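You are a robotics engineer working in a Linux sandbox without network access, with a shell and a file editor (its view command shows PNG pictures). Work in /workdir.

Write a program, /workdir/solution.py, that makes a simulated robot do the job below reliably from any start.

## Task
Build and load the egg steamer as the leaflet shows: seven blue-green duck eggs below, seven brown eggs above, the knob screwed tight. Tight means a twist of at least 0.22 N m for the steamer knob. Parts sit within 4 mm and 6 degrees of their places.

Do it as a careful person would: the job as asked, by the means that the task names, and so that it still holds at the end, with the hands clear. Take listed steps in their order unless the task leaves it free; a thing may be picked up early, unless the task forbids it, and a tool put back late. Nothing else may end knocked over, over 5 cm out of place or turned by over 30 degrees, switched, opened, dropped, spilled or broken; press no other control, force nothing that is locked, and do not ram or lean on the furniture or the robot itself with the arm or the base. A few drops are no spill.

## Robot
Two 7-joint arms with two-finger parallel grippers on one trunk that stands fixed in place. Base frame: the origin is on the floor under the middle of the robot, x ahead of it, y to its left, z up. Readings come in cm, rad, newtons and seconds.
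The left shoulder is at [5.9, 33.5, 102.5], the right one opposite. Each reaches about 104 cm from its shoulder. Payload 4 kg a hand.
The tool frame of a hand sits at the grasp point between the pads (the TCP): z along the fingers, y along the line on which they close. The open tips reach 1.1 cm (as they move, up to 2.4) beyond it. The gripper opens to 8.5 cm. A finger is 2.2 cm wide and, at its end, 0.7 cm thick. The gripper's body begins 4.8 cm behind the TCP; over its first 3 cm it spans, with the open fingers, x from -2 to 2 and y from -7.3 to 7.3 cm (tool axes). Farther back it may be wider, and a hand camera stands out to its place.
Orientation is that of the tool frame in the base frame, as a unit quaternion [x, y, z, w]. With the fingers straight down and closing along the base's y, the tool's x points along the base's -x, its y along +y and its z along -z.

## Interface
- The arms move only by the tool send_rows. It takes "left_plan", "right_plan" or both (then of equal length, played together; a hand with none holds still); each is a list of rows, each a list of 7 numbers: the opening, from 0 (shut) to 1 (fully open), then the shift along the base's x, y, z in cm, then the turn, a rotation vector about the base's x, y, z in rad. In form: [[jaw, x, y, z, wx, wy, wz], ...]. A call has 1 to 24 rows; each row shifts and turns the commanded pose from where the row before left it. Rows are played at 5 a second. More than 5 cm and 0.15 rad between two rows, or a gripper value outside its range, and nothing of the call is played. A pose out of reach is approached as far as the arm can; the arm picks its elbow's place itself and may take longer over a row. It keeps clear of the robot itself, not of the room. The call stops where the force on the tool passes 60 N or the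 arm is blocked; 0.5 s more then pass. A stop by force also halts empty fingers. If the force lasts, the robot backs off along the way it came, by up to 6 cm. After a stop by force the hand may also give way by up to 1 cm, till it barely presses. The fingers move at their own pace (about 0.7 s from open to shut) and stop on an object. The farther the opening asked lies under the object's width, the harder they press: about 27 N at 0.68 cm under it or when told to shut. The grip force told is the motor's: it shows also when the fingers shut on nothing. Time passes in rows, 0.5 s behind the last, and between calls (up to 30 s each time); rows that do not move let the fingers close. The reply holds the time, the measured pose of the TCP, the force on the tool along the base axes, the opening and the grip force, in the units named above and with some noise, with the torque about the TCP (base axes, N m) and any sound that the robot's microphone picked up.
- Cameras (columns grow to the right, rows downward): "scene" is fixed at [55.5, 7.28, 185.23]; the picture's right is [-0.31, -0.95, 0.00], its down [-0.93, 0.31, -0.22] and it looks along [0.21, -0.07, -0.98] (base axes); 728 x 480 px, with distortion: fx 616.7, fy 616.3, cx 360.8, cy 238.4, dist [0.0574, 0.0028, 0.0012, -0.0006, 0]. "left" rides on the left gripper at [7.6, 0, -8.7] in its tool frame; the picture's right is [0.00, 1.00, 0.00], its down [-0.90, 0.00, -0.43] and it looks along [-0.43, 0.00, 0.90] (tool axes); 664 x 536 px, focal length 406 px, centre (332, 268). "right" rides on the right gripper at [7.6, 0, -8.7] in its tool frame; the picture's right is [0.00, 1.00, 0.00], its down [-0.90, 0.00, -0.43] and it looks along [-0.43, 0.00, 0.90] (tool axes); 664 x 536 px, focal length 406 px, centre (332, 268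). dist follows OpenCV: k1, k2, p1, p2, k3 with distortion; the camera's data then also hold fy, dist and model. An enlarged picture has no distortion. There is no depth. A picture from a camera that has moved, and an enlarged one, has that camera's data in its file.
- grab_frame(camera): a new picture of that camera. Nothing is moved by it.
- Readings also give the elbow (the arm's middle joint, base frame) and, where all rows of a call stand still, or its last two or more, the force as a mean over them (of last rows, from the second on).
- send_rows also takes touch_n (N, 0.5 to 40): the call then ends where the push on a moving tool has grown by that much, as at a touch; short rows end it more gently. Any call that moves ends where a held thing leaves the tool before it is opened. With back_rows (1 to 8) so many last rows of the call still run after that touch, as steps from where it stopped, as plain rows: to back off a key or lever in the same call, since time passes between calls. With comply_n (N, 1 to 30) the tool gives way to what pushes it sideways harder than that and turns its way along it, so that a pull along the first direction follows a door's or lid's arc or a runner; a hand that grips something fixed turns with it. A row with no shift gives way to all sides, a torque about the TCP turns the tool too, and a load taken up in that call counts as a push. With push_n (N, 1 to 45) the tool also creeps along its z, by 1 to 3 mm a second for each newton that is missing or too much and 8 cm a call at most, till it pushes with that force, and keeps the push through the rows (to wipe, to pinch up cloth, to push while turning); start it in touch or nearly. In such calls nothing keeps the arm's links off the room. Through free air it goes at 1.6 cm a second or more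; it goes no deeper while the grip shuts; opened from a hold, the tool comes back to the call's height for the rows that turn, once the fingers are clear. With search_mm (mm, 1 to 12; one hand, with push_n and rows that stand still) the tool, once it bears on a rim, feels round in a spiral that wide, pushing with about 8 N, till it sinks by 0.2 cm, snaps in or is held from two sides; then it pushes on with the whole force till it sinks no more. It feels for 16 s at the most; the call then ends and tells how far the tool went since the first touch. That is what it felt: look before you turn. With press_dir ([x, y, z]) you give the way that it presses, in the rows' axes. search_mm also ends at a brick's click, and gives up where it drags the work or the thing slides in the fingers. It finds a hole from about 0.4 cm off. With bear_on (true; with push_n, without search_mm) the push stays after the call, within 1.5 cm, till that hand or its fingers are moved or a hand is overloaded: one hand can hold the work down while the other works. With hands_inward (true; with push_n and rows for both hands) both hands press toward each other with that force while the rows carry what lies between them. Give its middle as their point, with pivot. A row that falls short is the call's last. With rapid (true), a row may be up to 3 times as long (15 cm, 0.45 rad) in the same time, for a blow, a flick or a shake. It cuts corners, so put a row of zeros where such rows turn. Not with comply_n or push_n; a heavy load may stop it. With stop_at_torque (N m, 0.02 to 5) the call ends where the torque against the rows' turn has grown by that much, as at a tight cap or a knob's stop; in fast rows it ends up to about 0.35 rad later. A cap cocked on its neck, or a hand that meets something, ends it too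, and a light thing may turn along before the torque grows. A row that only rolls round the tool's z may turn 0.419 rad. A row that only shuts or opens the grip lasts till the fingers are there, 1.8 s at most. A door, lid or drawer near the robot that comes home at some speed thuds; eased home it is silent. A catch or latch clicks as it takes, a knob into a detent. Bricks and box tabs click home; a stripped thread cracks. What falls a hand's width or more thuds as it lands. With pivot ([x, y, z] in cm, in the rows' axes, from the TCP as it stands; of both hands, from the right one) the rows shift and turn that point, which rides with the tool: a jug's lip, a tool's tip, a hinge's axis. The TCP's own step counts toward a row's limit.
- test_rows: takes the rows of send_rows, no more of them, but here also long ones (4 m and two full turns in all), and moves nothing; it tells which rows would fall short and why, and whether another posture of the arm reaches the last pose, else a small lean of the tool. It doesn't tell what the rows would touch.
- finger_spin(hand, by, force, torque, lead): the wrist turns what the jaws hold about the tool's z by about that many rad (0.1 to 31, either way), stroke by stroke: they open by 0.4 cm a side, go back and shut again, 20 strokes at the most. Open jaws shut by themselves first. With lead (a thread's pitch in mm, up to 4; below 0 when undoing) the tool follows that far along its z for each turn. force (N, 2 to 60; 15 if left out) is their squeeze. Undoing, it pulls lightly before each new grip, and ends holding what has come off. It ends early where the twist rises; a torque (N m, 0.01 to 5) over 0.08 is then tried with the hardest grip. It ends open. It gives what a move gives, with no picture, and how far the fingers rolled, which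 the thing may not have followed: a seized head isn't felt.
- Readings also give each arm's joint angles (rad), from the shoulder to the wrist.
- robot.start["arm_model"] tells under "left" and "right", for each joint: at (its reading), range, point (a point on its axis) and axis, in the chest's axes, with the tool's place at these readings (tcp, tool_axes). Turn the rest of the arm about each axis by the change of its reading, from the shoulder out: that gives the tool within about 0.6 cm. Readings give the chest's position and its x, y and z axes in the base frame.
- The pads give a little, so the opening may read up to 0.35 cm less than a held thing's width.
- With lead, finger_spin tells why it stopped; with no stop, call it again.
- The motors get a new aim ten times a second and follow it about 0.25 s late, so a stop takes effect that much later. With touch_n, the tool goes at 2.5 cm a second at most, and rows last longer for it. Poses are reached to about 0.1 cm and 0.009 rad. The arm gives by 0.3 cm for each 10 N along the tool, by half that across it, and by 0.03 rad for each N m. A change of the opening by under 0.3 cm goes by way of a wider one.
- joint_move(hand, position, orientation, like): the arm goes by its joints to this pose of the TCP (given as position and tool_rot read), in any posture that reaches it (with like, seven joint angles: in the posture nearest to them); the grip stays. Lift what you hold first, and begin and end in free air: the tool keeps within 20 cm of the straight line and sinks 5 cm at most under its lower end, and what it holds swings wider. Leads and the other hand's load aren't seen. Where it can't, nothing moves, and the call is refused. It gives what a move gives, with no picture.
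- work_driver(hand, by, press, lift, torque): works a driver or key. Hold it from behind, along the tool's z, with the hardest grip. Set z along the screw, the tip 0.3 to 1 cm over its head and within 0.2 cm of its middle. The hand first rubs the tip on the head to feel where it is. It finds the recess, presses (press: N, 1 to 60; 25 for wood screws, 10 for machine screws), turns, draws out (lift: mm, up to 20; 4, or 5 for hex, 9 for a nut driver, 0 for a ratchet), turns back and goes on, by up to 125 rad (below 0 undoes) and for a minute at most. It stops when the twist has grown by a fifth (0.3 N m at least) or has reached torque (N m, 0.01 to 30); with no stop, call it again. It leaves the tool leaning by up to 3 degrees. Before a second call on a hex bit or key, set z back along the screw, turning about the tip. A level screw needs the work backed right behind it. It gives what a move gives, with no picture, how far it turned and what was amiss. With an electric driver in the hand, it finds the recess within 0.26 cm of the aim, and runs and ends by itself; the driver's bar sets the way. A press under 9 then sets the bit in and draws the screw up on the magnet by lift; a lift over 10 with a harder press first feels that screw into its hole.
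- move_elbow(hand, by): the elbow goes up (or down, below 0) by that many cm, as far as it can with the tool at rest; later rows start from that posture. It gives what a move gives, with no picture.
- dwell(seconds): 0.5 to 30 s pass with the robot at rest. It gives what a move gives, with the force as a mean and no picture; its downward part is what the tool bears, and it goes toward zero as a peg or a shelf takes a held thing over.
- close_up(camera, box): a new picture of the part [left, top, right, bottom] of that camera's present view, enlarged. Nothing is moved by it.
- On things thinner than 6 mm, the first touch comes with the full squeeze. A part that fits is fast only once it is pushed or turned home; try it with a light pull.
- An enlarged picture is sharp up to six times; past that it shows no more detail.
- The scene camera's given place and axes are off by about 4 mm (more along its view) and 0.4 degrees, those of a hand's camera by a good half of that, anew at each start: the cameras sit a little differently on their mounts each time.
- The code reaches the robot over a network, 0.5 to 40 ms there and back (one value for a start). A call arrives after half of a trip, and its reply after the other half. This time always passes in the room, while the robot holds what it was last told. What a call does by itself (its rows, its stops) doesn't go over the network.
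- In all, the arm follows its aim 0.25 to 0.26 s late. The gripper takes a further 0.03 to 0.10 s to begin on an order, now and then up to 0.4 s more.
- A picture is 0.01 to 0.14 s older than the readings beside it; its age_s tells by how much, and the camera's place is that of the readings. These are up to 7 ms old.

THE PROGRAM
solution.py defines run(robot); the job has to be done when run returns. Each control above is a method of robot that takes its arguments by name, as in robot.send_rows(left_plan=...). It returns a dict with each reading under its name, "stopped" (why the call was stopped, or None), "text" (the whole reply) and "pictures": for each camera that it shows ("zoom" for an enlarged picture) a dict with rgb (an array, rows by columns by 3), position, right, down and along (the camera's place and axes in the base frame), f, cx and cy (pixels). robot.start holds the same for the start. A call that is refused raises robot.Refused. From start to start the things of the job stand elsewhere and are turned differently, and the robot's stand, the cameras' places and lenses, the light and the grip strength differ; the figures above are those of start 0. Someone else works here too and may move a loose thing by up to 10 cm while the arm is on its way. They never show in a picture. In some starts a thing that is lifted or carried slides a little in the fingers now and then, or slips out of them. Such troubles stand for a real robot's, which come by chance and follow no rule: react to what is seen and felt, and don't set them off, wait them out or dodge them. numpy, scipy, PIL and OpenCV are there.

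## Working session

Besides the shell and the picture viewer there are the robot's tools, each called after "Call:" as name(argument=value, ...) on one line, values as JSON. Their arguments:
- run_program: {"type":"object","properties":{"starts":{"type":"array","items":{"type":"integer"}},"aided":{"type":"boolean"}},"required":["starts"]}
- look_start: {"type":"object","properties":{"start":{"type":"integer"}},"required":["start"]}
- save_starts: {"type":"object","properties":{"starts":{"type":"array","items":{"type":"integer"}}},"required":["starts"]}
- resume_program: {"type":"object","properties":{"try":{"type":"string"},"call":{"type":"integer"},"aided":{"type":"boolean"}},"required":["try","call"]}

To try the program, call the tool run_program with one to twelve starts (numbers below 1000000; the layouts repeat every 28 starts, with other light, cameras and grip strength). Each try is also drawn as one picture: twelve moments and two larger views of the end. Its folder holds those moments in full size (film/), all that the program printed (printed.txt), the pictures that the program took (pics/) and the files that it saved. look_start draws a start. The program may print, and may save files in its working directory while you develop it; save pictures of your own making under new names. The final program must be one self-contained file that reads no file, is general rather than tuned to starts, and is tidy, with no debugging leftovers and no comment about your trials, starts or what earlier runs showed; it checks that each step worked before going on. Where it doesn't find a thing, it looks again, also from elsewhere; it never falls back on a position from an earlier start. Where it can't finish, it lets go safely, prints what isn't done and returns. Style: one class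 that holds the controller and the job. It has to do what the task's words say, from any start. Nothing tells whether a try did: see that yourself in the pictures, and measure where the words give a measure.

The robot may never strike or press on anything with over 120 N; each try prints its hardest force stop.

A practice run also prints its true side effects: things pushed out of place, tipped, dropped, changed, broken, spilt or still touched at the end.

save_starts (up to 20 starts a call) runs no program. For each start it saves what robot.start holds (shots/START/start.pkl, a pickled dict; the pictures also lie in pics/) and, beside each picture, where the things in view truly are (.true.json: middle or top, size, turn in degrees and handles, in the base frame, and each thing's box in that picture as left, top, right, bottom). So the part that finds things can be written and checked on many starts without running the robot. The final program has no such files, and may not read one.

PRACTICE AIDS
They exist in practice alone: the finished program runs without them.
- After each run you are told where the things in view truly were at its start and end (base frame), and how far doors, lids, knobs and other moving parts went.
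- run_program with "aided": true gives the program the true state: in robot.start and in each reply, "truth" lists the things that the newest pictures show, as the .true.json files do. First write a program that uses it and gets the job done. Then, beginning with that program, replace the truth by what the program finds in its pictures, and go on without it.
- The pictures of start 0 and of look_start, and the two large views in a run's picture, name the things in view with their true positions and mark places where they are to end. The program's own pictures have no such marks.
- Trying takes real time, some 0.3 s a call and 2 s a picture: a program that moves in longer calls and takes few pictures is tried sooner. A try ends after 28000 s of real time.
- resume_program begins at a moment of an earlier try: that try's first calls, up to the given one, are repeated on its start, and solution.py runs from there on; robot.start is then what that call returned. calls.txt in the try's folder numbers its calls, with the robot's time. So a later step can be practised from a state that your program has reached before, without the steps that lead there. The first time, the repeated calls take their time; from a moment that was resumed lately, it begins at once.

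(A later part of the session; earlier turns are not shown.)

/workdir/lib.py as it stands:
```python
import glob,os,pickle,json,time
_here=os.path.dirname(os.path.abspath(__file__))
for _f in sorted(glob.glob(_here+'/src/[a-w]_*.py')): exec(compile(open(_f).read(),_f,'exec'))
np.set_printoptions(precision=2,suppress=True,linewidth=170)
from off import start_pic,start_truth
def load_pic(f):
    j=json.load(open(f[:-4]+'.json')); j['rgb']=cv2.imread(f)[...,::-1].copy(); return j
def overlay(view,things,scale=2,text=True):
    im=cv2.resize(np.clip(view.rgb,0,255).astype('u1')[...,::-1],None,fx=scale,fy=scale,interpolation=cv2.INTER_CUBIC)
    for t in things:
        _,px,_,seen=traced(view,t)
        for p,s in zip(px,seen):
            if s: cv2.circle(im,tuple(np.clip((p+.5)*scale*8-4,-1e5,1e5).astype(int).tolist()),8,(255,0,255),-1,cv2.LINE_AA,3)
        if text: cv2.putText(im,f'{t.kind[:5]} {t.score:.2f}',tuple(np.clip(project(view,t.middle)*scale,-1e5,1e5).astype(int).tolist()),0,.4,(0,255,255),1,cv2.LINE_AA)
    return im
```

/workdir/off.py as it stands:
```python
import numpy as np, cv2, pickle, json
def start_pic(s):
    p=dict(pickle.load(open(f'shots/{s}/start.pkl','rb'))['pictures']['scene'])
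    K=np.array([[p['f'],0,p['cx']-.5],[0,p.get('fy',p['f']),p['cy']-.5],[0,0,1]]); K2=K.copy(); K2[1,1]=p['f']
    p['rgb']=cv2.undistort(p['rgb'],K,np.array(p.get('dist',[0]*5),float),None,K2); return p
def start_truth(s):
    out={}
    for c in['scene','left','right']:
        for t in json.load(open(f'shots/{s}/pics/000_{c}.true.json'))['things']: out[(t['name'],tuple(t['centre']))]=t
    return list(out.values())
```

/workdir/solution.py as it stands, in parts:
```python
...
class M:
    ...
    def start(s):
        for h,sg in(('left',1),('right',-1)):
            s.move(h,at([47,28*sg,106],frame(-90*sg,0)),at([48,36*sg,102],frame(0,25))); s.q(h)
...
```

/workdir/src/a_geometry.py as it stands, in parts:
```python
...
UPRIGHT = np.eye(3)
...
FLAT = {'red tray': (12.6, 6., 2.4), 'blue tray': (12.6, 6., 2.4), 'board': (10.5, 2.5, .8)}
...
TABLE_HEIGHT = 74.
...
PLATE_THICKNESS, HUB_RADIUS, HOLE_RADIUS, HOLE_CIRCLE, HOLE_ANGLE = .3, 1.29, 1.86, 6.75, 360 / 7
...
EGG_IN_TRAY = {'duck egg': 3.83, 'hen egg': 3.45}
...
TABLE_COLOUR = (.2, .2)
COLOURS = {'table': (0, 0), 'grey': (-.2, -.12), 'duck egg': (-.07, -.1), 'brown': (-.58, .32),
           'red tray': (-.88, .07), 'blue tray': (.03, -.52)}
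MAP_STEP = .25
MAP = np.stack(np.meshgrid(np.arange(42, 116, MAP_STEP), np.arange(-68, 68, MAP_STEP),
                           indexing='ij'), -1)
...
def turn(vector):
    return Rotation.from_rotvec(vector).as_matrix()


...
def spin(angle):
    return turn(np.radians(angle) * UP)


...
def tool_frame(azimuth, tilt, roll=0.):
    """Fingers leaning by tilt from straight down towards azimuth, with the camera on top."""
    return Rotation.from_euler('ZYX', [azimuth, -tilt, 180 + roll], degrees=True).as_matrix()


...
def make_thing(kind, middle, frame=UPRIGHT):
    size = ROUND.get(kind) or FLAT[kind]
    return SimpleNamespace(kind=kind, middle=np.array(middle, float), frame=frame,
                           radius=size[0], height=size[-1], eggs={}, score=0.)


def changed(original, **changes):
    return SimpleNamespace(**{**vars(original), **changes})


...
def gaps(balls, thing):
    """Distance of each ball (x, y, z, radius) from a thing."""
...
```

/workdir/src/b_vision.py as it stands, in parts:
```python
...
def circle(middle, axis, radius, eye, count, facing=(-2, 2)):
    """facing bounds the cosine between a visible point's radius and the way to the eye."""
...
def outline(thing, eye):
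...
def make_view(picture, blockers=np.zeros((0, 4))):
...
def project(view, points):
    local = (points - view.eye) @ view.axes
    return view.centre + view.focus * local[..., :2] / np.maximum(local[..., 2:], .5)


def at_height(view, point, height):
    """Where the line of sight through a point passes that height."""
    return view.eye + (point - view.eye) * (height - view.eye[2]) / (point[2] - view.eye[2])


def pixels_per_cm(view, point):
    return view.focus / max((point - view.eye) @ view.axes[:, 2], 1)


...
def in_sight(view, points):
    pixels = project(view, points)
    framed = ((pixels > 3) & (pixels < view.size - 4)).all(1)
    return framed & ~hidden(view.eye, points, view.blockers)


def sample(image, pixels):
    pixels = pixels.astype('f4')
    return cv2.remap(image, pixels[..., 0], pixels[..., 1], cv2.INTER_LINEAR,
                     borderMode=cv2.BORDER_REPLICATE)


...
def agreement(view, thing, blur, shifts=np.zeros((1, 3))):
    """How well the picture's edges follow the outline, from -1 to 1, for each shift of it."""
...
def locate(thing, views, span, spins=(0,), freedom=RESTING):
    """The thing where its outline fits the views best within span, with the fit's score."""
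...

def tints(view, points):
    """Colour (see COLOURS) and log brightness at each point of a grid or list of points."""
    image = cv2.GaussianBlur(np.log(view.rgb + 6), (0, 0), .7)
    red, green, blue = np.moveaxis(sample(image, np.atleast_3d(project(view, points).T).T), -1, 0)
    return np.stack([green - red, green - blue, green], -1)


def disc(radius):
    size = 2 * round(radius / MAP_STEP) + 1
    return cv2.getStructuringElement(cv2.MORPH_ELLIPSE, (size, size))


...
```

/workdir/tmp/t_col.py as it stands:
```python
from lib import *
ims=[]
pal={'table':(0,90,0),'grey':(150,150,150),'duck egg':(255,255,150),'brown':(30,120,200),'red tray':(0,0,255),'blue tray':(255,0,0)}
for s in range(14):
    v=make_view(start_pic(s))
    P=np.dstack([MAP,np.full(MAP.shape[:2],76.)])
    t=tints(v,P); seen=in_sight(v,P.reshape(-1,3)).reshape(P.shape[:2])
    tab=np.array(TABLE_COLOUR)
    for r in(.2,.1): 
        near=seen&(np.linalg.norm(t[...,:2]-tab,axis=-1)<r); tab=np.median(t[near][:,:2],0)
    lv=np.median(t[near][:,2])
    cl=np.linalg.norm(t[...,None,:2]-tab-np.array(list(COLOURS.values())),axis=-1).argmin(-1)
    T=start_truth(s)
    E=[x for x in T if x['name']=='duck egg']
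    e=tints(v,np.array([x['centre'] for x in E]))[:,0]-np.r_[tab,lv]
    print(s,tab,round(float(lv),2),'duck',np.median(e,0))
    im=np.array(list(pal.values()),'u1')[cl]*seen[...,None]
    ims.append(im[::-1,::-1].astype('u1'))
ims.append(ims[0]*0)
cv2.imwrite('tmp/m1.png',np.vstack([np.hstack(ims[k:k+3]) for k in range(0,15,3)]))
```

View /workdir/tmp/m1.png

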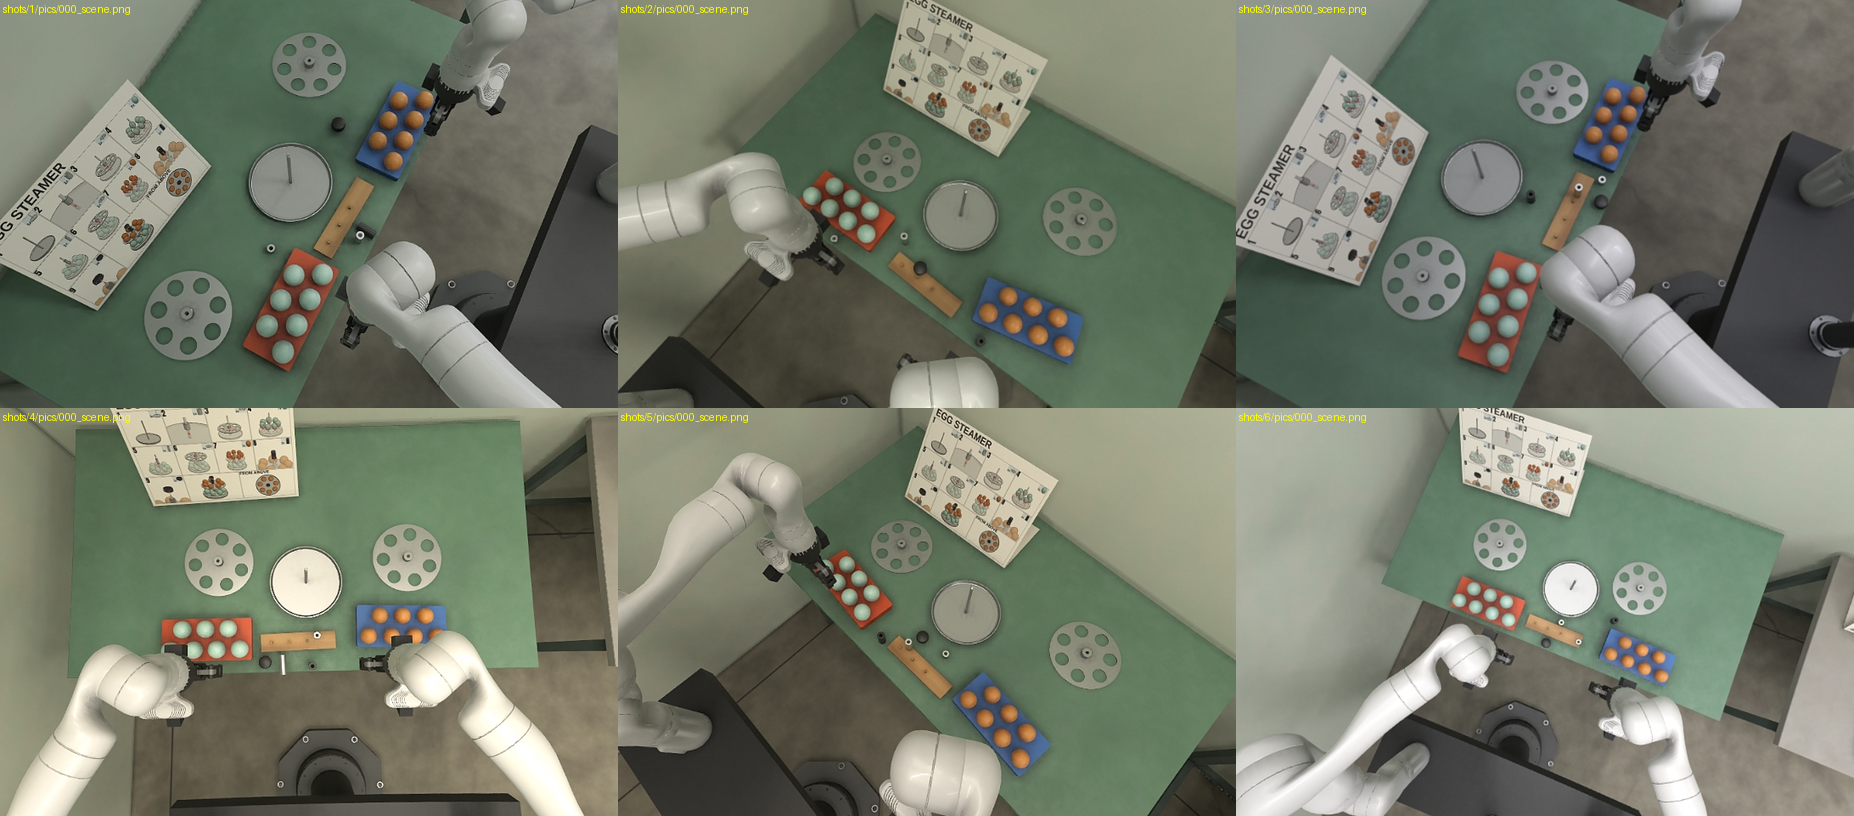

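```bash
cd /workdir; echo $PYTHONPATH; cat > py <<'EOF'
#!/bin/bash
PYTHONPATH=/workdir:$PYTHONPATH exec python3 "$@"
EOF
chmod +x py; ./py tmp/t_col.py
```

```text
0 [0.23 0.21] 4.86 duck [-0.1  -0.1   0.53]
1 [0.25 0.21] 4.69 duck [-0.08 -0.1   0.39]
2 [0.24 0.24] 4.68 duck [-0.09 -0.11  0.56]
3 [0.23 0.14] 4.68 duck [-0.08 -0.09  0.42]
4 [0.2  0.26] 4.93 duck [-0.24 -0.14 -0.82]
5 [0.2  0.24] 4.8 duck [-0.09 -0.1   0.31]
6 [0.22 0.17] 5.0 duck [-0.07 -0.09  0.34]
7 [0.22 0.18] 4.57 duck [-0.08 -0.1   0.61]
8 [0.23 0.24] 4.84 duck [-0.09 -0.11  0.45]
9 [0.21 0.21] 4.85 duck [-0.09 -0.09  0.44]
10 [0.22 0.23] 4.74 duck [-0.08 -0.11  0.54]
11 [0.25 0.19] 4.91 duck [-0.07 -0.1   0.45]
12 [0.15 0.29] 4.75 duck [-0.07 -0.11  0.5 ]
13 [0.21 0.2 ] 4.81 duck [-0.08 -0.1   0.47]
```

View /workdir/tmp/m1.png

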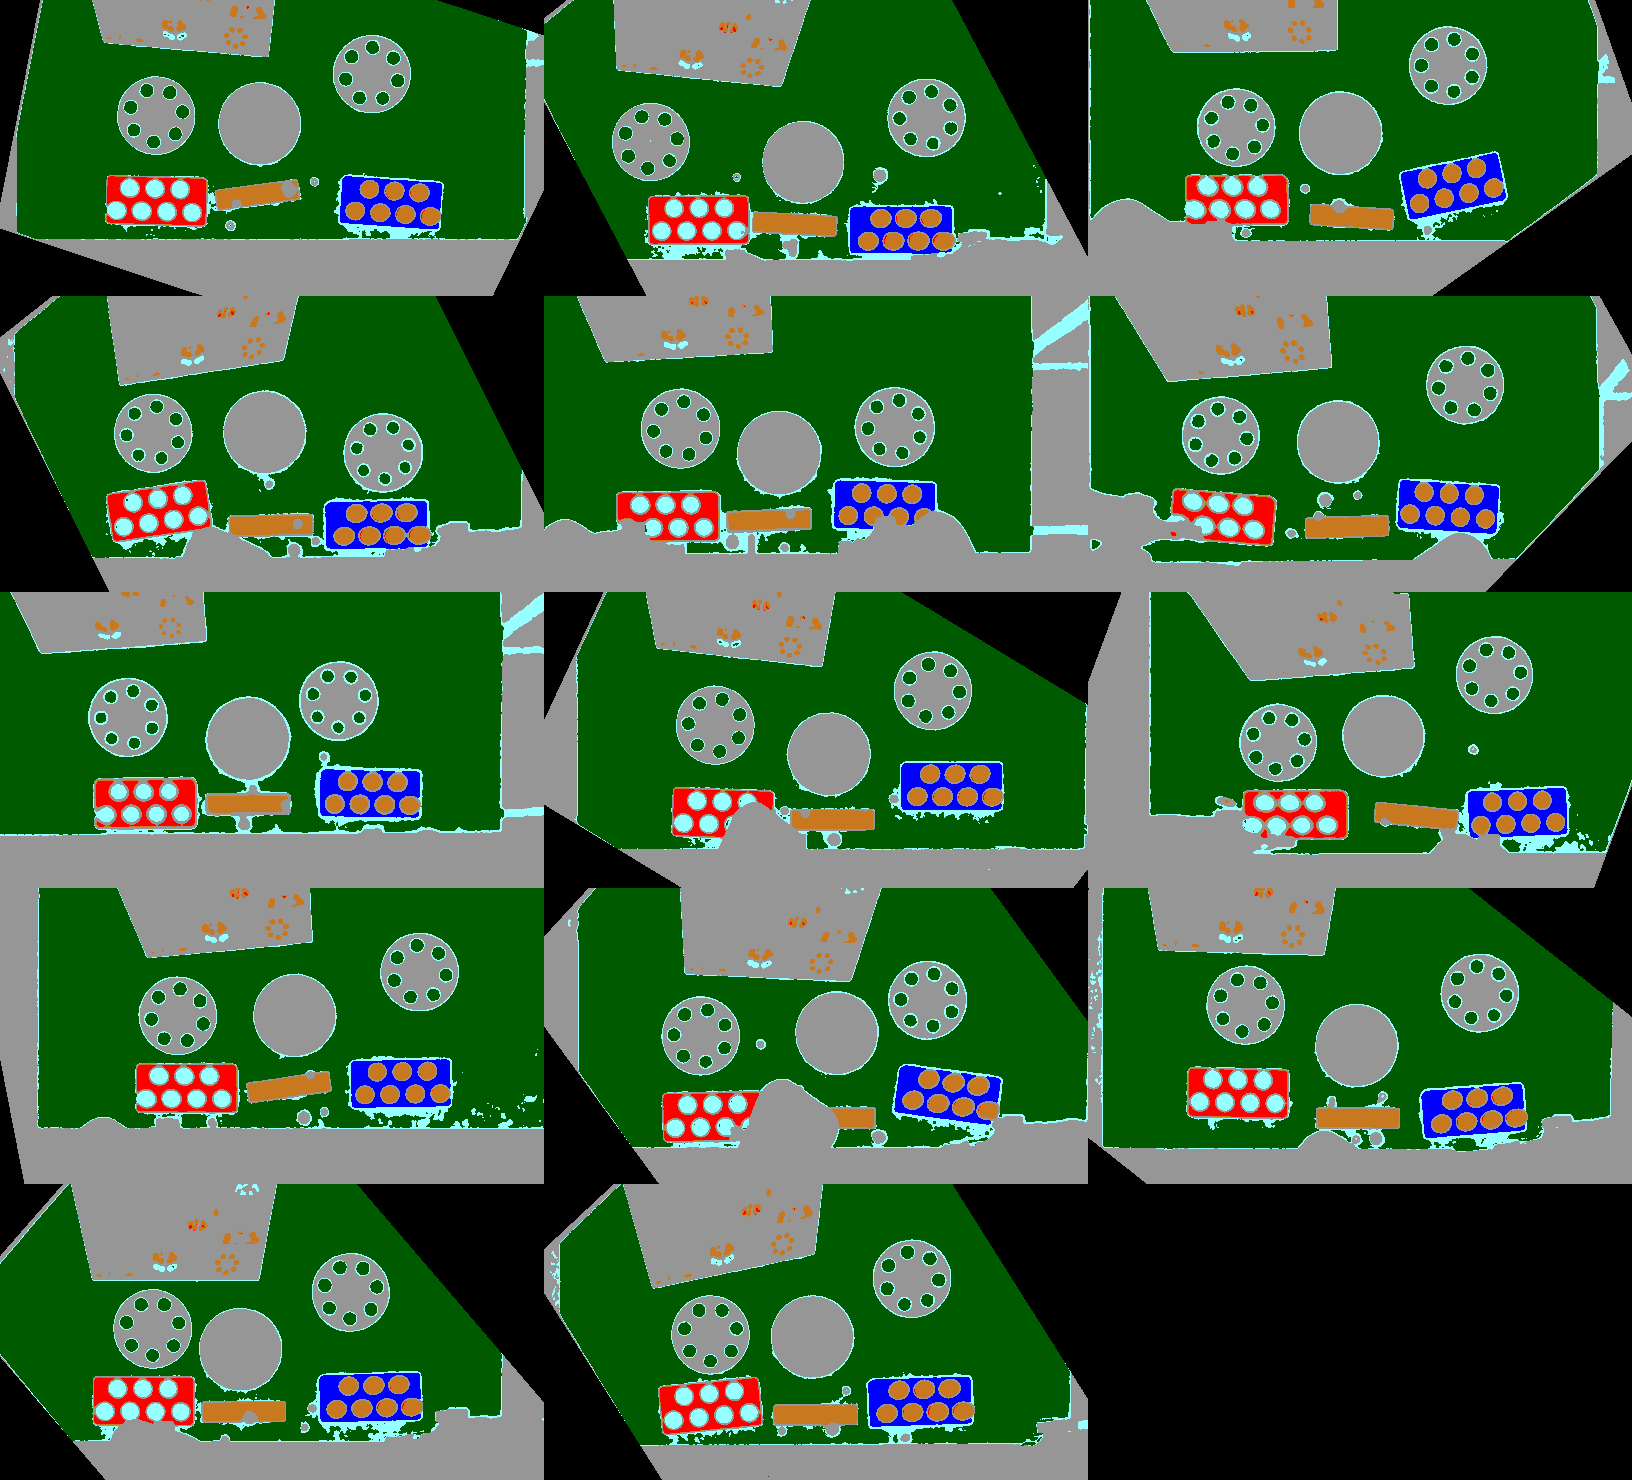

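```bash
cd /workdir; python3 - <<'EOF'
s=open('src/b_vision.py').read()
i=s.index('def tints(')
open('src/b_vision.py','w').write(s[:i])
open('src/c_survey.py','w').write('''# ---------------------------------------------------------------- searching a whole picture

def tints(view, points):
    """Colour (see COLOURS) and log brightness at each point of a grid or list of points."""
    image = cv2.GaussianBlur(np.log(view.rgb + 6), (0, 0), .7)
    red, green, blue = np.moveaxis(sample(image, np.atleast_3d(project(view, points).T).T), -1, 0)
    return np.stack([green - red, green - blue, green], -1)


def map_at(height):
    return np.dstack([MAP, np.full(MAP.shape[:2], height)])


def colour_masks(view, height):
    """For each of COLOURS, the cells of MAP that show it if taken to lie at that height."""
    points = map_at(height)
    seen = np.array([in_sight(view, row[::2]) for row in points[::2]]).repeat(2, 0).repeat(2, 1)
    tint, table = tints(view, points), np.r_[TABLE_COLOUR, 0]
    for tolerance in (.2, .1):
        table = np.median(tint[seen & (np.hypot(*(tint - table).T[:2]).T < tolerance)], 0)
    tint -= table
    nearest = np.linalg.norm(tint[..., None, :2] - list(COLOURS.values()), axis=-1).argmin(-1)
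    nearest[(nearest == list(COLOURS).index('duck egg')) & (tint[..., 2] < .05)] = 0
    return {name: seen & (nearest == k) for k, name in enumerate(COLOURS)}


def depth_in(mask):
    """How far each cell of a mask over MAP lies from the mask's edge."""
    return MAP_STEP * cv2.distanceTransform(np.pad(mask, 1).astype('u1'), cv2.DIST_L2, 5)[1:-1, 1:-1]


def patches(mask):
    """The connected patches of a mask over MAP as lists of points, the largest first."""
    count, labels = cv2.connectedComponents(mask.astype('u1'))
    return sorted((MAP[labels == k] for k in range(1, count)), key=len, reverse=True)


def covered(points):
    """The cells of MAP inside the convex hull of the points."""
    cells = np.rint((points[:, :2] - MAP[0, 0]) / MAP_STEP).astype('i4')[:, ::-1]
    return cv2.fillConvexPoly(np.zeros(MAP.shape[:2], 'u1'), cv2.convexHull(cells.copy()), 1) > 0


def peaks(values, points, least, spacing):
    """The points of the highest values, no two of them nearer than spacing."""
    values, points, found = values.flatten(), points.reshape(-1, 3), []
    while values.max() > least and len(found) < 20:
        found.append(points[values.argmax()])
        values[np.linalg.norm(points - found[-1], axis=1) < spacing] = least
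    return found


def find_discs(view, disc):
    """All places where a foot or a plate like this one shows, the best first."""
    middle = at_height(view, view.eye + view.axes[:, 2], disc.middle[2])
    rim = changed(disc, kind='foot', middle=middle, frame=UPRIGHT)
    if disc.kind == 'plate':
        rim.height = 2 * PLATE_THICKNESS - disc.height
    grid = map_at(middle[2])[::3, ::3]
    bare = changed(view, blockers=view.blockers[:0])
    scores = np.array([agreement(bare, rim, .5, row - middle) for row in grid])
    spins = np.arange(0, 360 if disc.eggs else HOLE_ANGLE, 6) if disc.kind == 'plate' else (0,)
    found = [locate(changed(disc, middle=point, frame=UPRIGHT), [view], 1.5, spins)
             for point in peaks(scores, grid, .35, 6)[:6]]
    return sorted((thing for thing in found if thing.score > .5), key=lambda thing: -thing.score)


def find_flat(view, kind, mask):
    """The tray or board that the largest patch of the mask belongs to, as a list of one or none."""
    for patch in patches(mask)[:1]:
        middle, sides, angle = cv2.minAreaRect(patch.astype('f4'))
        if max(sides) > FLAT[kind][0]:
            rough = make_thing(kind, (*middle, TABLE_HEIGHT + FLAT[kind][2] / 2),
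                               spin(angle + 90 * (sides[1] > sides[0])))
            return [locate(rough, [view], 2, (0, -3, 3))]
    return []


def find_eggs(view, kind, mask, trays):
    """The eggs that show in the mask: standing in a tray, or else lying on the table."""
    eggs = []
    for point in peaks(depth_in(mask), map_at(TABLE_HEIGHT + EGG_IN_TRAY[kind]), 1.1, 3.5):
        egg = make_thing(kind, point)
        if any(gaps(np.r_[point, 0], tray) < 2.5 for tray in trays):
            eggs.append(locate(egg, [view], 1))
        else:
            eggs.append(locate(laid(egg, view), [view], 1.5, range(0, 360, 30)))
    return [egg for egg in eggs if egg.score > .55]


def find_specks(view, masks, known):
    """Middle and radius of each small grey or black patch on the table that isn't known yet."""
    free = depth_in(covered(patches(masks['table'])[0])) > .2
    for thing in known:
        if thing.kind != 'board':
            free &= ~covered(at_height(view, outline(thing, view.eye)[:, :3], SPECK_HEIGHT))
    cores = patches(depth_in(masks['grey'] & free) > .6)
    circles = [cv2.minEnclosingCircle(core.astype('f4')) for core in cores if len(core) > 1]
    return [(np.r_[middle, SPECK_HEIGHT], radius + .6) for middle, radius in circles if radius < 5.5]


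''')
s=open('src/b_vision.py').read()
s=s.replace('''def at_height(view, point, height):
    """Where the line of sight through a point passes that height."""
    return view.eye + (point - view.eye) * (height - view.eye[2]) / (point[2] - view.eye[2])
''','''def at_height(view, points, height):
    """Where the lines of sight through the points pass that height."""
    return view.eye + (points - view.eye) * (height - view.eye[2]) / (points - view.eye)[..., 2:]


def laid(thing, view):
    """The thing lying on the table, on the line of sight through its middle."""
    return changed(thing, middle=at_height(view, thing.middle, TABLE_HEIGHT + thing.radius),
                   frame=turn([0, np.pi / 2, 0]))
''')
open('src/b_vision.py','w').write(s)
s=open('src/a_geometry.py').read()
s=s.replace("MAP_STEP = .25\n","SPECK_HEIGHT = TABLE_HEIGHT + 2\nMAP_STEP = .25\n")
open('src/a_geometry.py','w').write(s)
EOF
cat > tmp/t_sur.py <<'EOF'
from lib import *
import sys
ims=[]
for s in range(14):
    t0=time.time()
    v=make_view(start_pic(s))
    plates=find_discs(v,make_thing('plate',(0,0,75)))
    feet=find_discs(v,make_thing('foot',(0,0,74.7)))
    t1=time.time()
    m=colour_masks(v,SPECK_HEIGHT)
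    trays=find_flat(v,'red tray',m['red tray'])+find_flat(v,'blue tray',m['blue tray'])
    board=find_flat(v,'board',colour_masks(v,74.8)['brown']&~np.any([covered(outline(t,v.eye)) for t in trays],0))
    me=colour_masks(v,77.6)
    eggs=find_eggs(v,'duck egg',me['duck egg'],trays)+find_eggs(v,'hen egg',me['brown'],trays)
    sp=find_specks(v,m,plates+feet+trays+eggs)
    print(s,'%.1f %.1f'%(t1-t0,time.time()-t1),'pl',[round(p.score,2) for p in plates],'ft',[round(p.score,2) for p in feet],'flat',[round(p.score,2) for p in trays+board],'eggs',len(eggs),np.sort([e.score for e in eggs])[:3],'specks',len(sp))
    im=overlay(v,plates+feet+trays+board+eggs,1,False)
    for p,r in sp: cv2.circle(im,tuple(project(v,p).astype(int).tolist()),int(r*pixels_per_cm(v,p))+3,(0,255,255),1)
    ims.append(im)
ims.append(ims[0]*0)
cv2.imwrite('tmp/m1.png',np.vstack([np.hstack(ims[k:k+3]) for k in range(0,9,3)]))
EOF
./py tmp/t_sur.py
```

```text
0 2.9 1.8 pl [np.float64(0.97), np.float64(0.95)] ft [np.float64(0.95)] flat [np.float64(0.84), np.float64(0.79), np.float64(0.9)] eggs 14 [0.91 0.93 0.94] specks 5
1 1.1 1.0 pl [np.float64(0.97), np.float64(0.94)] ft [np.float64(0.92), np.float64(0.51)] flat [np.float64(0.87), np.float64(0.72), np.float64(0.94)] eggs 14 [0.88 0.89 0.9 ] specks 7
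2 1.2 1.0 pl [np.float64(0.93), np.float64(0.91)] ft [np.float64(0.87)] flat [np.float64(0.76), np.float64(0.7), np.float64(0.87)] eggs 14 [0.94 0.95 0.95] specks 8
3 1.2 1.1 pl [np.float64(0.97), np.float64(0.96)] ft [np.float64(0.86), np.float64(0.52)] flat [np.float64(0.86), np.float64(0.73), np.float64(0.82)] eggs 15 [0.66 0.85 0.89] specks 9
4 1.2 0.9 pl [np.float64(0.96), np.float64(0.95)] ft [np.float64(0.74), np.float64(0.56), np.float64(0.55)] flat [np.float64(0.76), np.float64(0.58), np.float64(0.9)] eggs 11 [0.61 0.66 0.94] specks 9
5 1.1 1.0 pl [np.float64(0.92), np.float64(0.91)] ft [np.float64(0.84)] flat [np.float64(0.72), np.float64(0.73), np.float64(0.84)] eggs 12 [0.95 0.95 0.96] specks 7
6 1.2 0.9 pl [np.float64(0.96), np.float64(0.96)] ft [np.float64(0.88), np.float64(0.54)] flat [np.float64(0.86), np.float64(0.7), np.float64(0.86)] eggs 14 [0.89 0.9  0.93] specks 9
7 1.2 1.0 pl [np.float64(0.98), np.float64(0.95)] ft [np.float64(0.94), np.float64(0.53), np.float64(0.51)] flat [np.float64(0.38), np.float64(0.78), np.float64(0.81)] eggs 11 [0.9  0.91 0.92] specks 5
8 1.2 1.1 pl [np.float64(0.93), np.float64(0.92)] ft [np.float64(0.84)] flat [np.float64(0.69), np.float64(0.66), np.float64(0.77)] eggs 13 [0.87 0.91 0.93] specks 6
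9 1.2 1.1 pl [np.float64(0.95), np.float64(0.94)] ft [np.float64(0.87)] flat [np.float64(0.89), np.float64(0.74), np.float64(0.88)] eggs 14 [0.92 0.94 0.94] specks 8
10 1.3 1.0 pl [np.float64(0.97), np.float64(0.93)] ft [np.float64(0.83), np.float64(0.5), np.float64(0.5)] flat [np.float64(0.72), np.float64(0.71)] eggs 13 [0.61 0.77 0.87] specks 6
11 1.2 1.0 pl [np.float64(0.96), np.float64(0.92)] ft [np.float64(0.81), np.float64(0.52)] flat [np.float64(0.85), np.float64(0.76), np.float64(0.93)] eggs 14 [0.89 0.91 0.92] specks 7
12 1.2 1.1 pl [np.float64(0.97), np.float64(0.95)] ft [np.float64(0.85), np.float64(0.51)] flat [np.float64(0.78), np.float64(0.78), np.float64(0.85)] eggs 14 [0.79 0.9  0.92] specks 7
13 1.2 1.1 pl [np.float64(0.97), np.float64(0.94)] ft [np.float64(0.82), np.float64(0.52)] flat [np.float64(0.88), np.float64(0.79), np.float64(0.9)] eggs 14 [0.87 0.9  0.9 ] specks 5
```

View /workdir/tmp/m1.png

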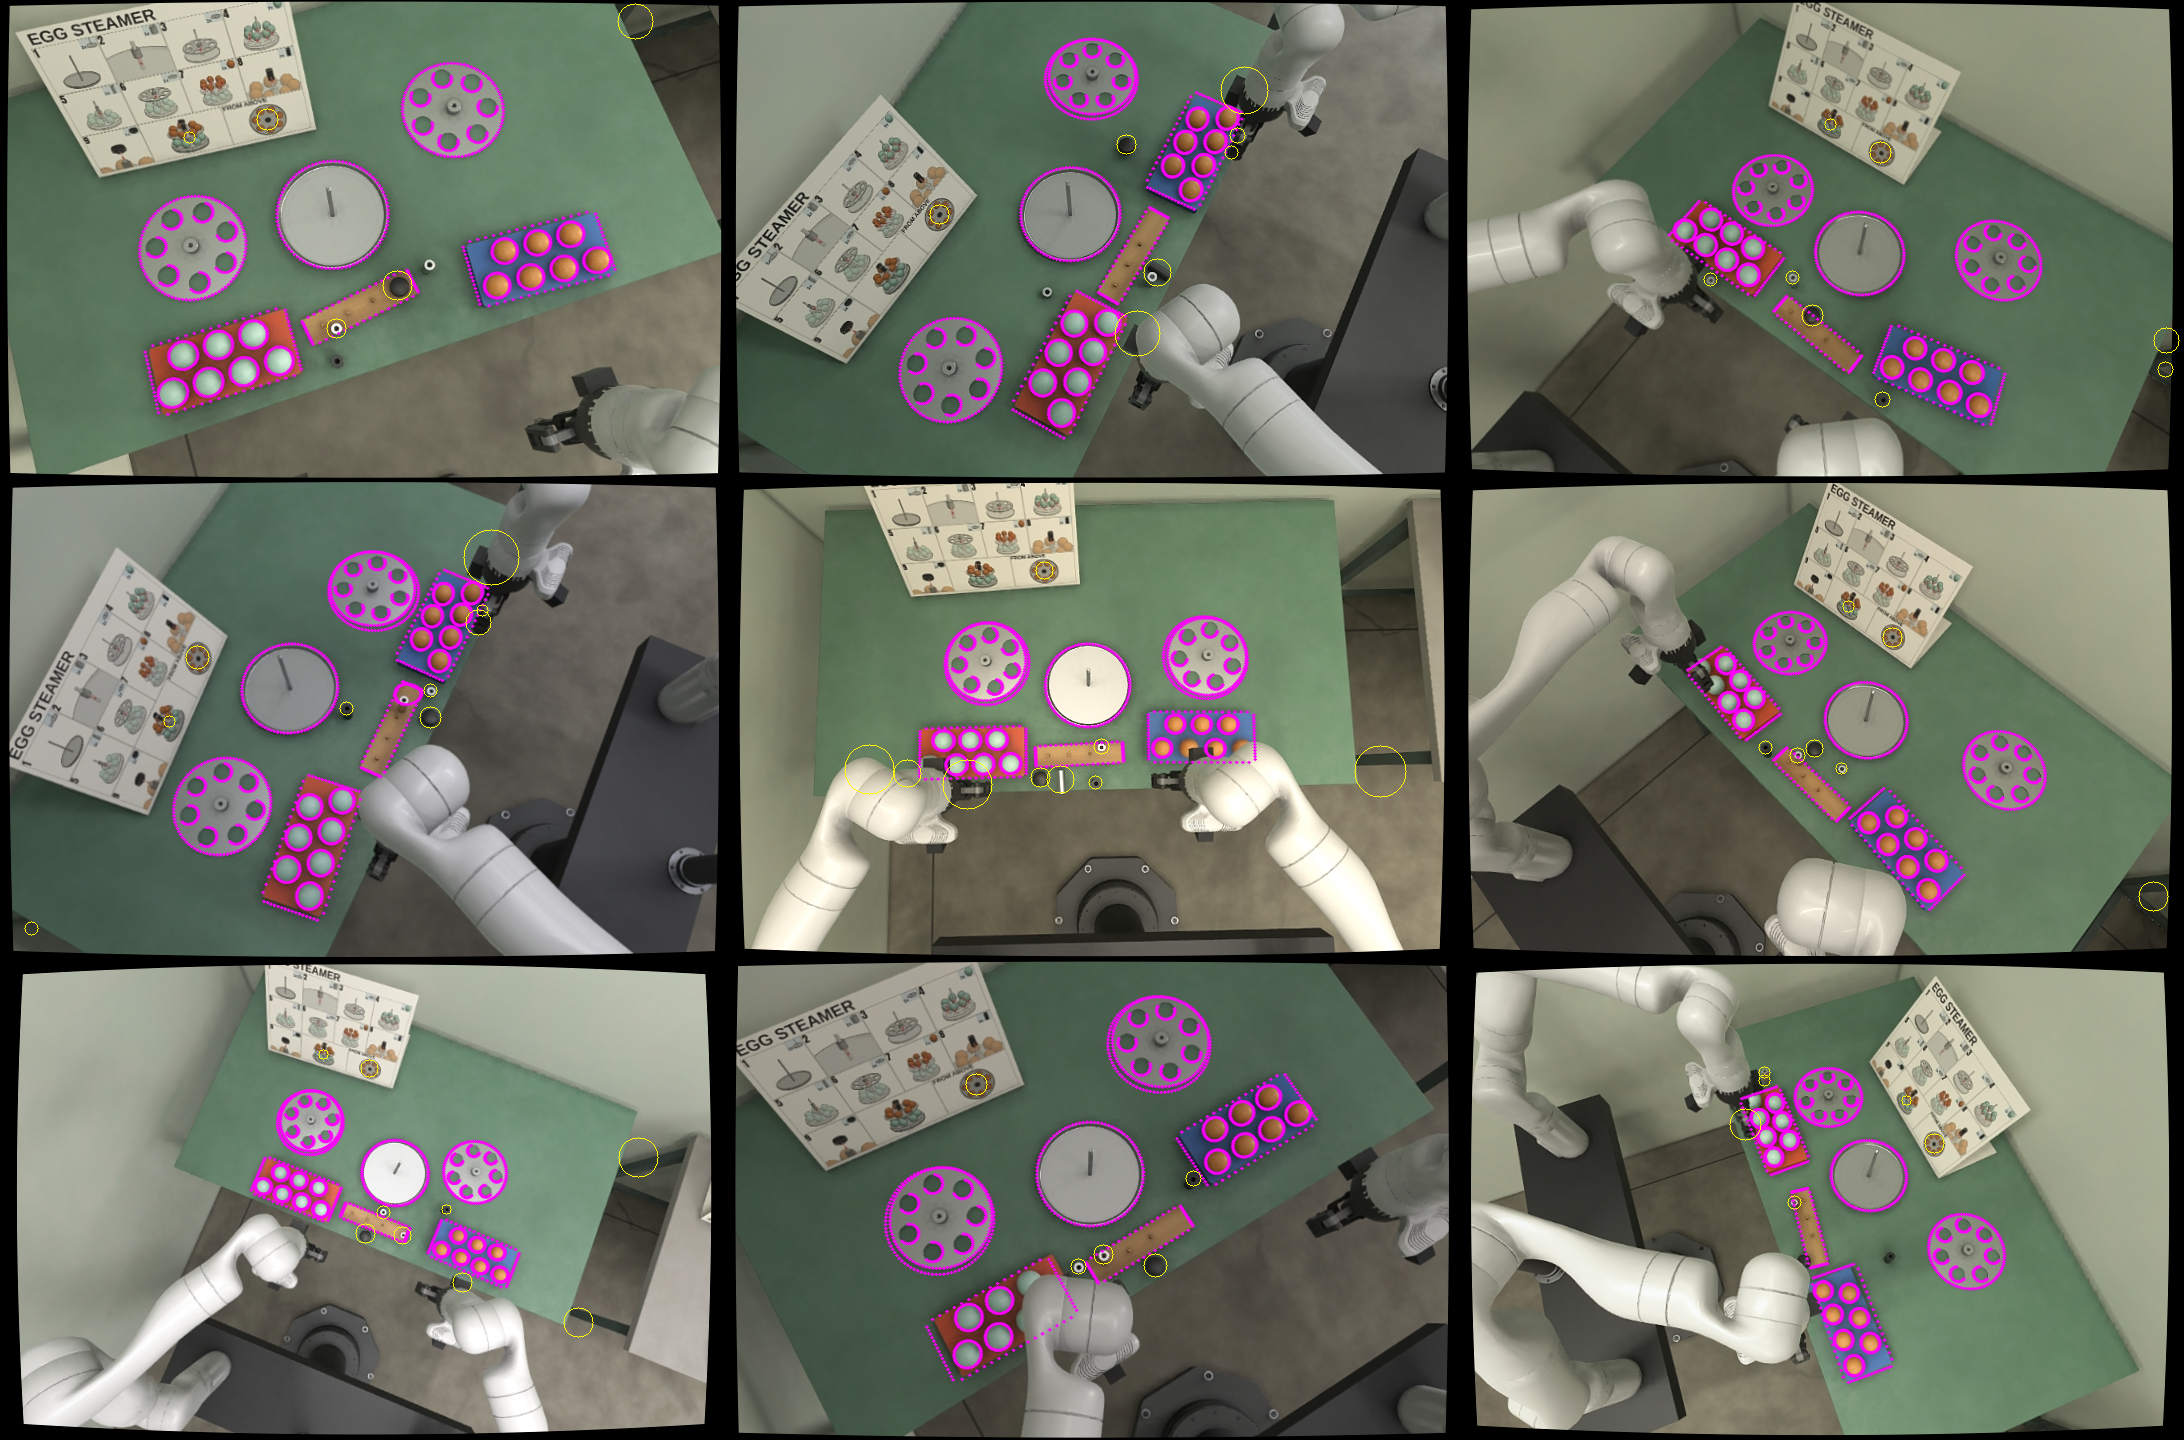

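```bash
cd /workdir; cat > tmp/x_data1.py <<'EOF'

def run(robot):
    import time
    np.set_printoptions(precision=2,suppress=True,linewidth=170)
    t0=time.time()
    print('wall',t0)
    for hand,side in SIDES.items():
        print(hand,robot.start[hand+'_joint angles'])
        R=tool_frame(0,0)
        try:
            r=robot.joint_move(hand=hand,position=[38,43*side,98],orientation=Rotation.from_matrix(R).as_quat().tolist(),like=[0,.25,0,1.75,0,1.,0])
            print(r['t'],r[hand+'_position'],r[hand+'_joint angles'],r[hand+'_elbow'],r['stopped'],list(r['pictures']))
        except robot.Refused as e: print('refused',e)
    r=robot.grab_frame(camera='scene')
    r=robot.close_up(camera='scene',box=[0,0,728,480]); print({k:(v if k!='rgb' else v.shape) for k,v in r['pictures']['zoom'].items()})
    r=robot.close_up(camera='scene',box=[300,200,400,300]); print({k:(v if k!='rgb' else v.shape) for k,v in r['pictures']['zoom'].items()})
    r=robot.close_up(camera='left',box=[300,200,400,300]); print({k:(v if k!='rgb' else v.shape) for k,v in r['pictures']['zoom'].items()})
    for rows in([[1,20,-10,0,0,-.8,0],[1,10,-10,-10,0,0,0]],[[1,20,-10,0,0,-.8,0],[1,60,-10,-10,0,0,0]],[[1,20,-10,0,0,0,3.],[1,0,0,0,0,0,1.]]):
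        r=robot.test_rows(left_plan=rows); print({k:v for k,v in r.items()})
    print('wall',time.time(),time.time()-t0)
EOF
cat src/[a-c]_*.py tmp/x_data1.py > solution.py
```

```text
(no output)
```

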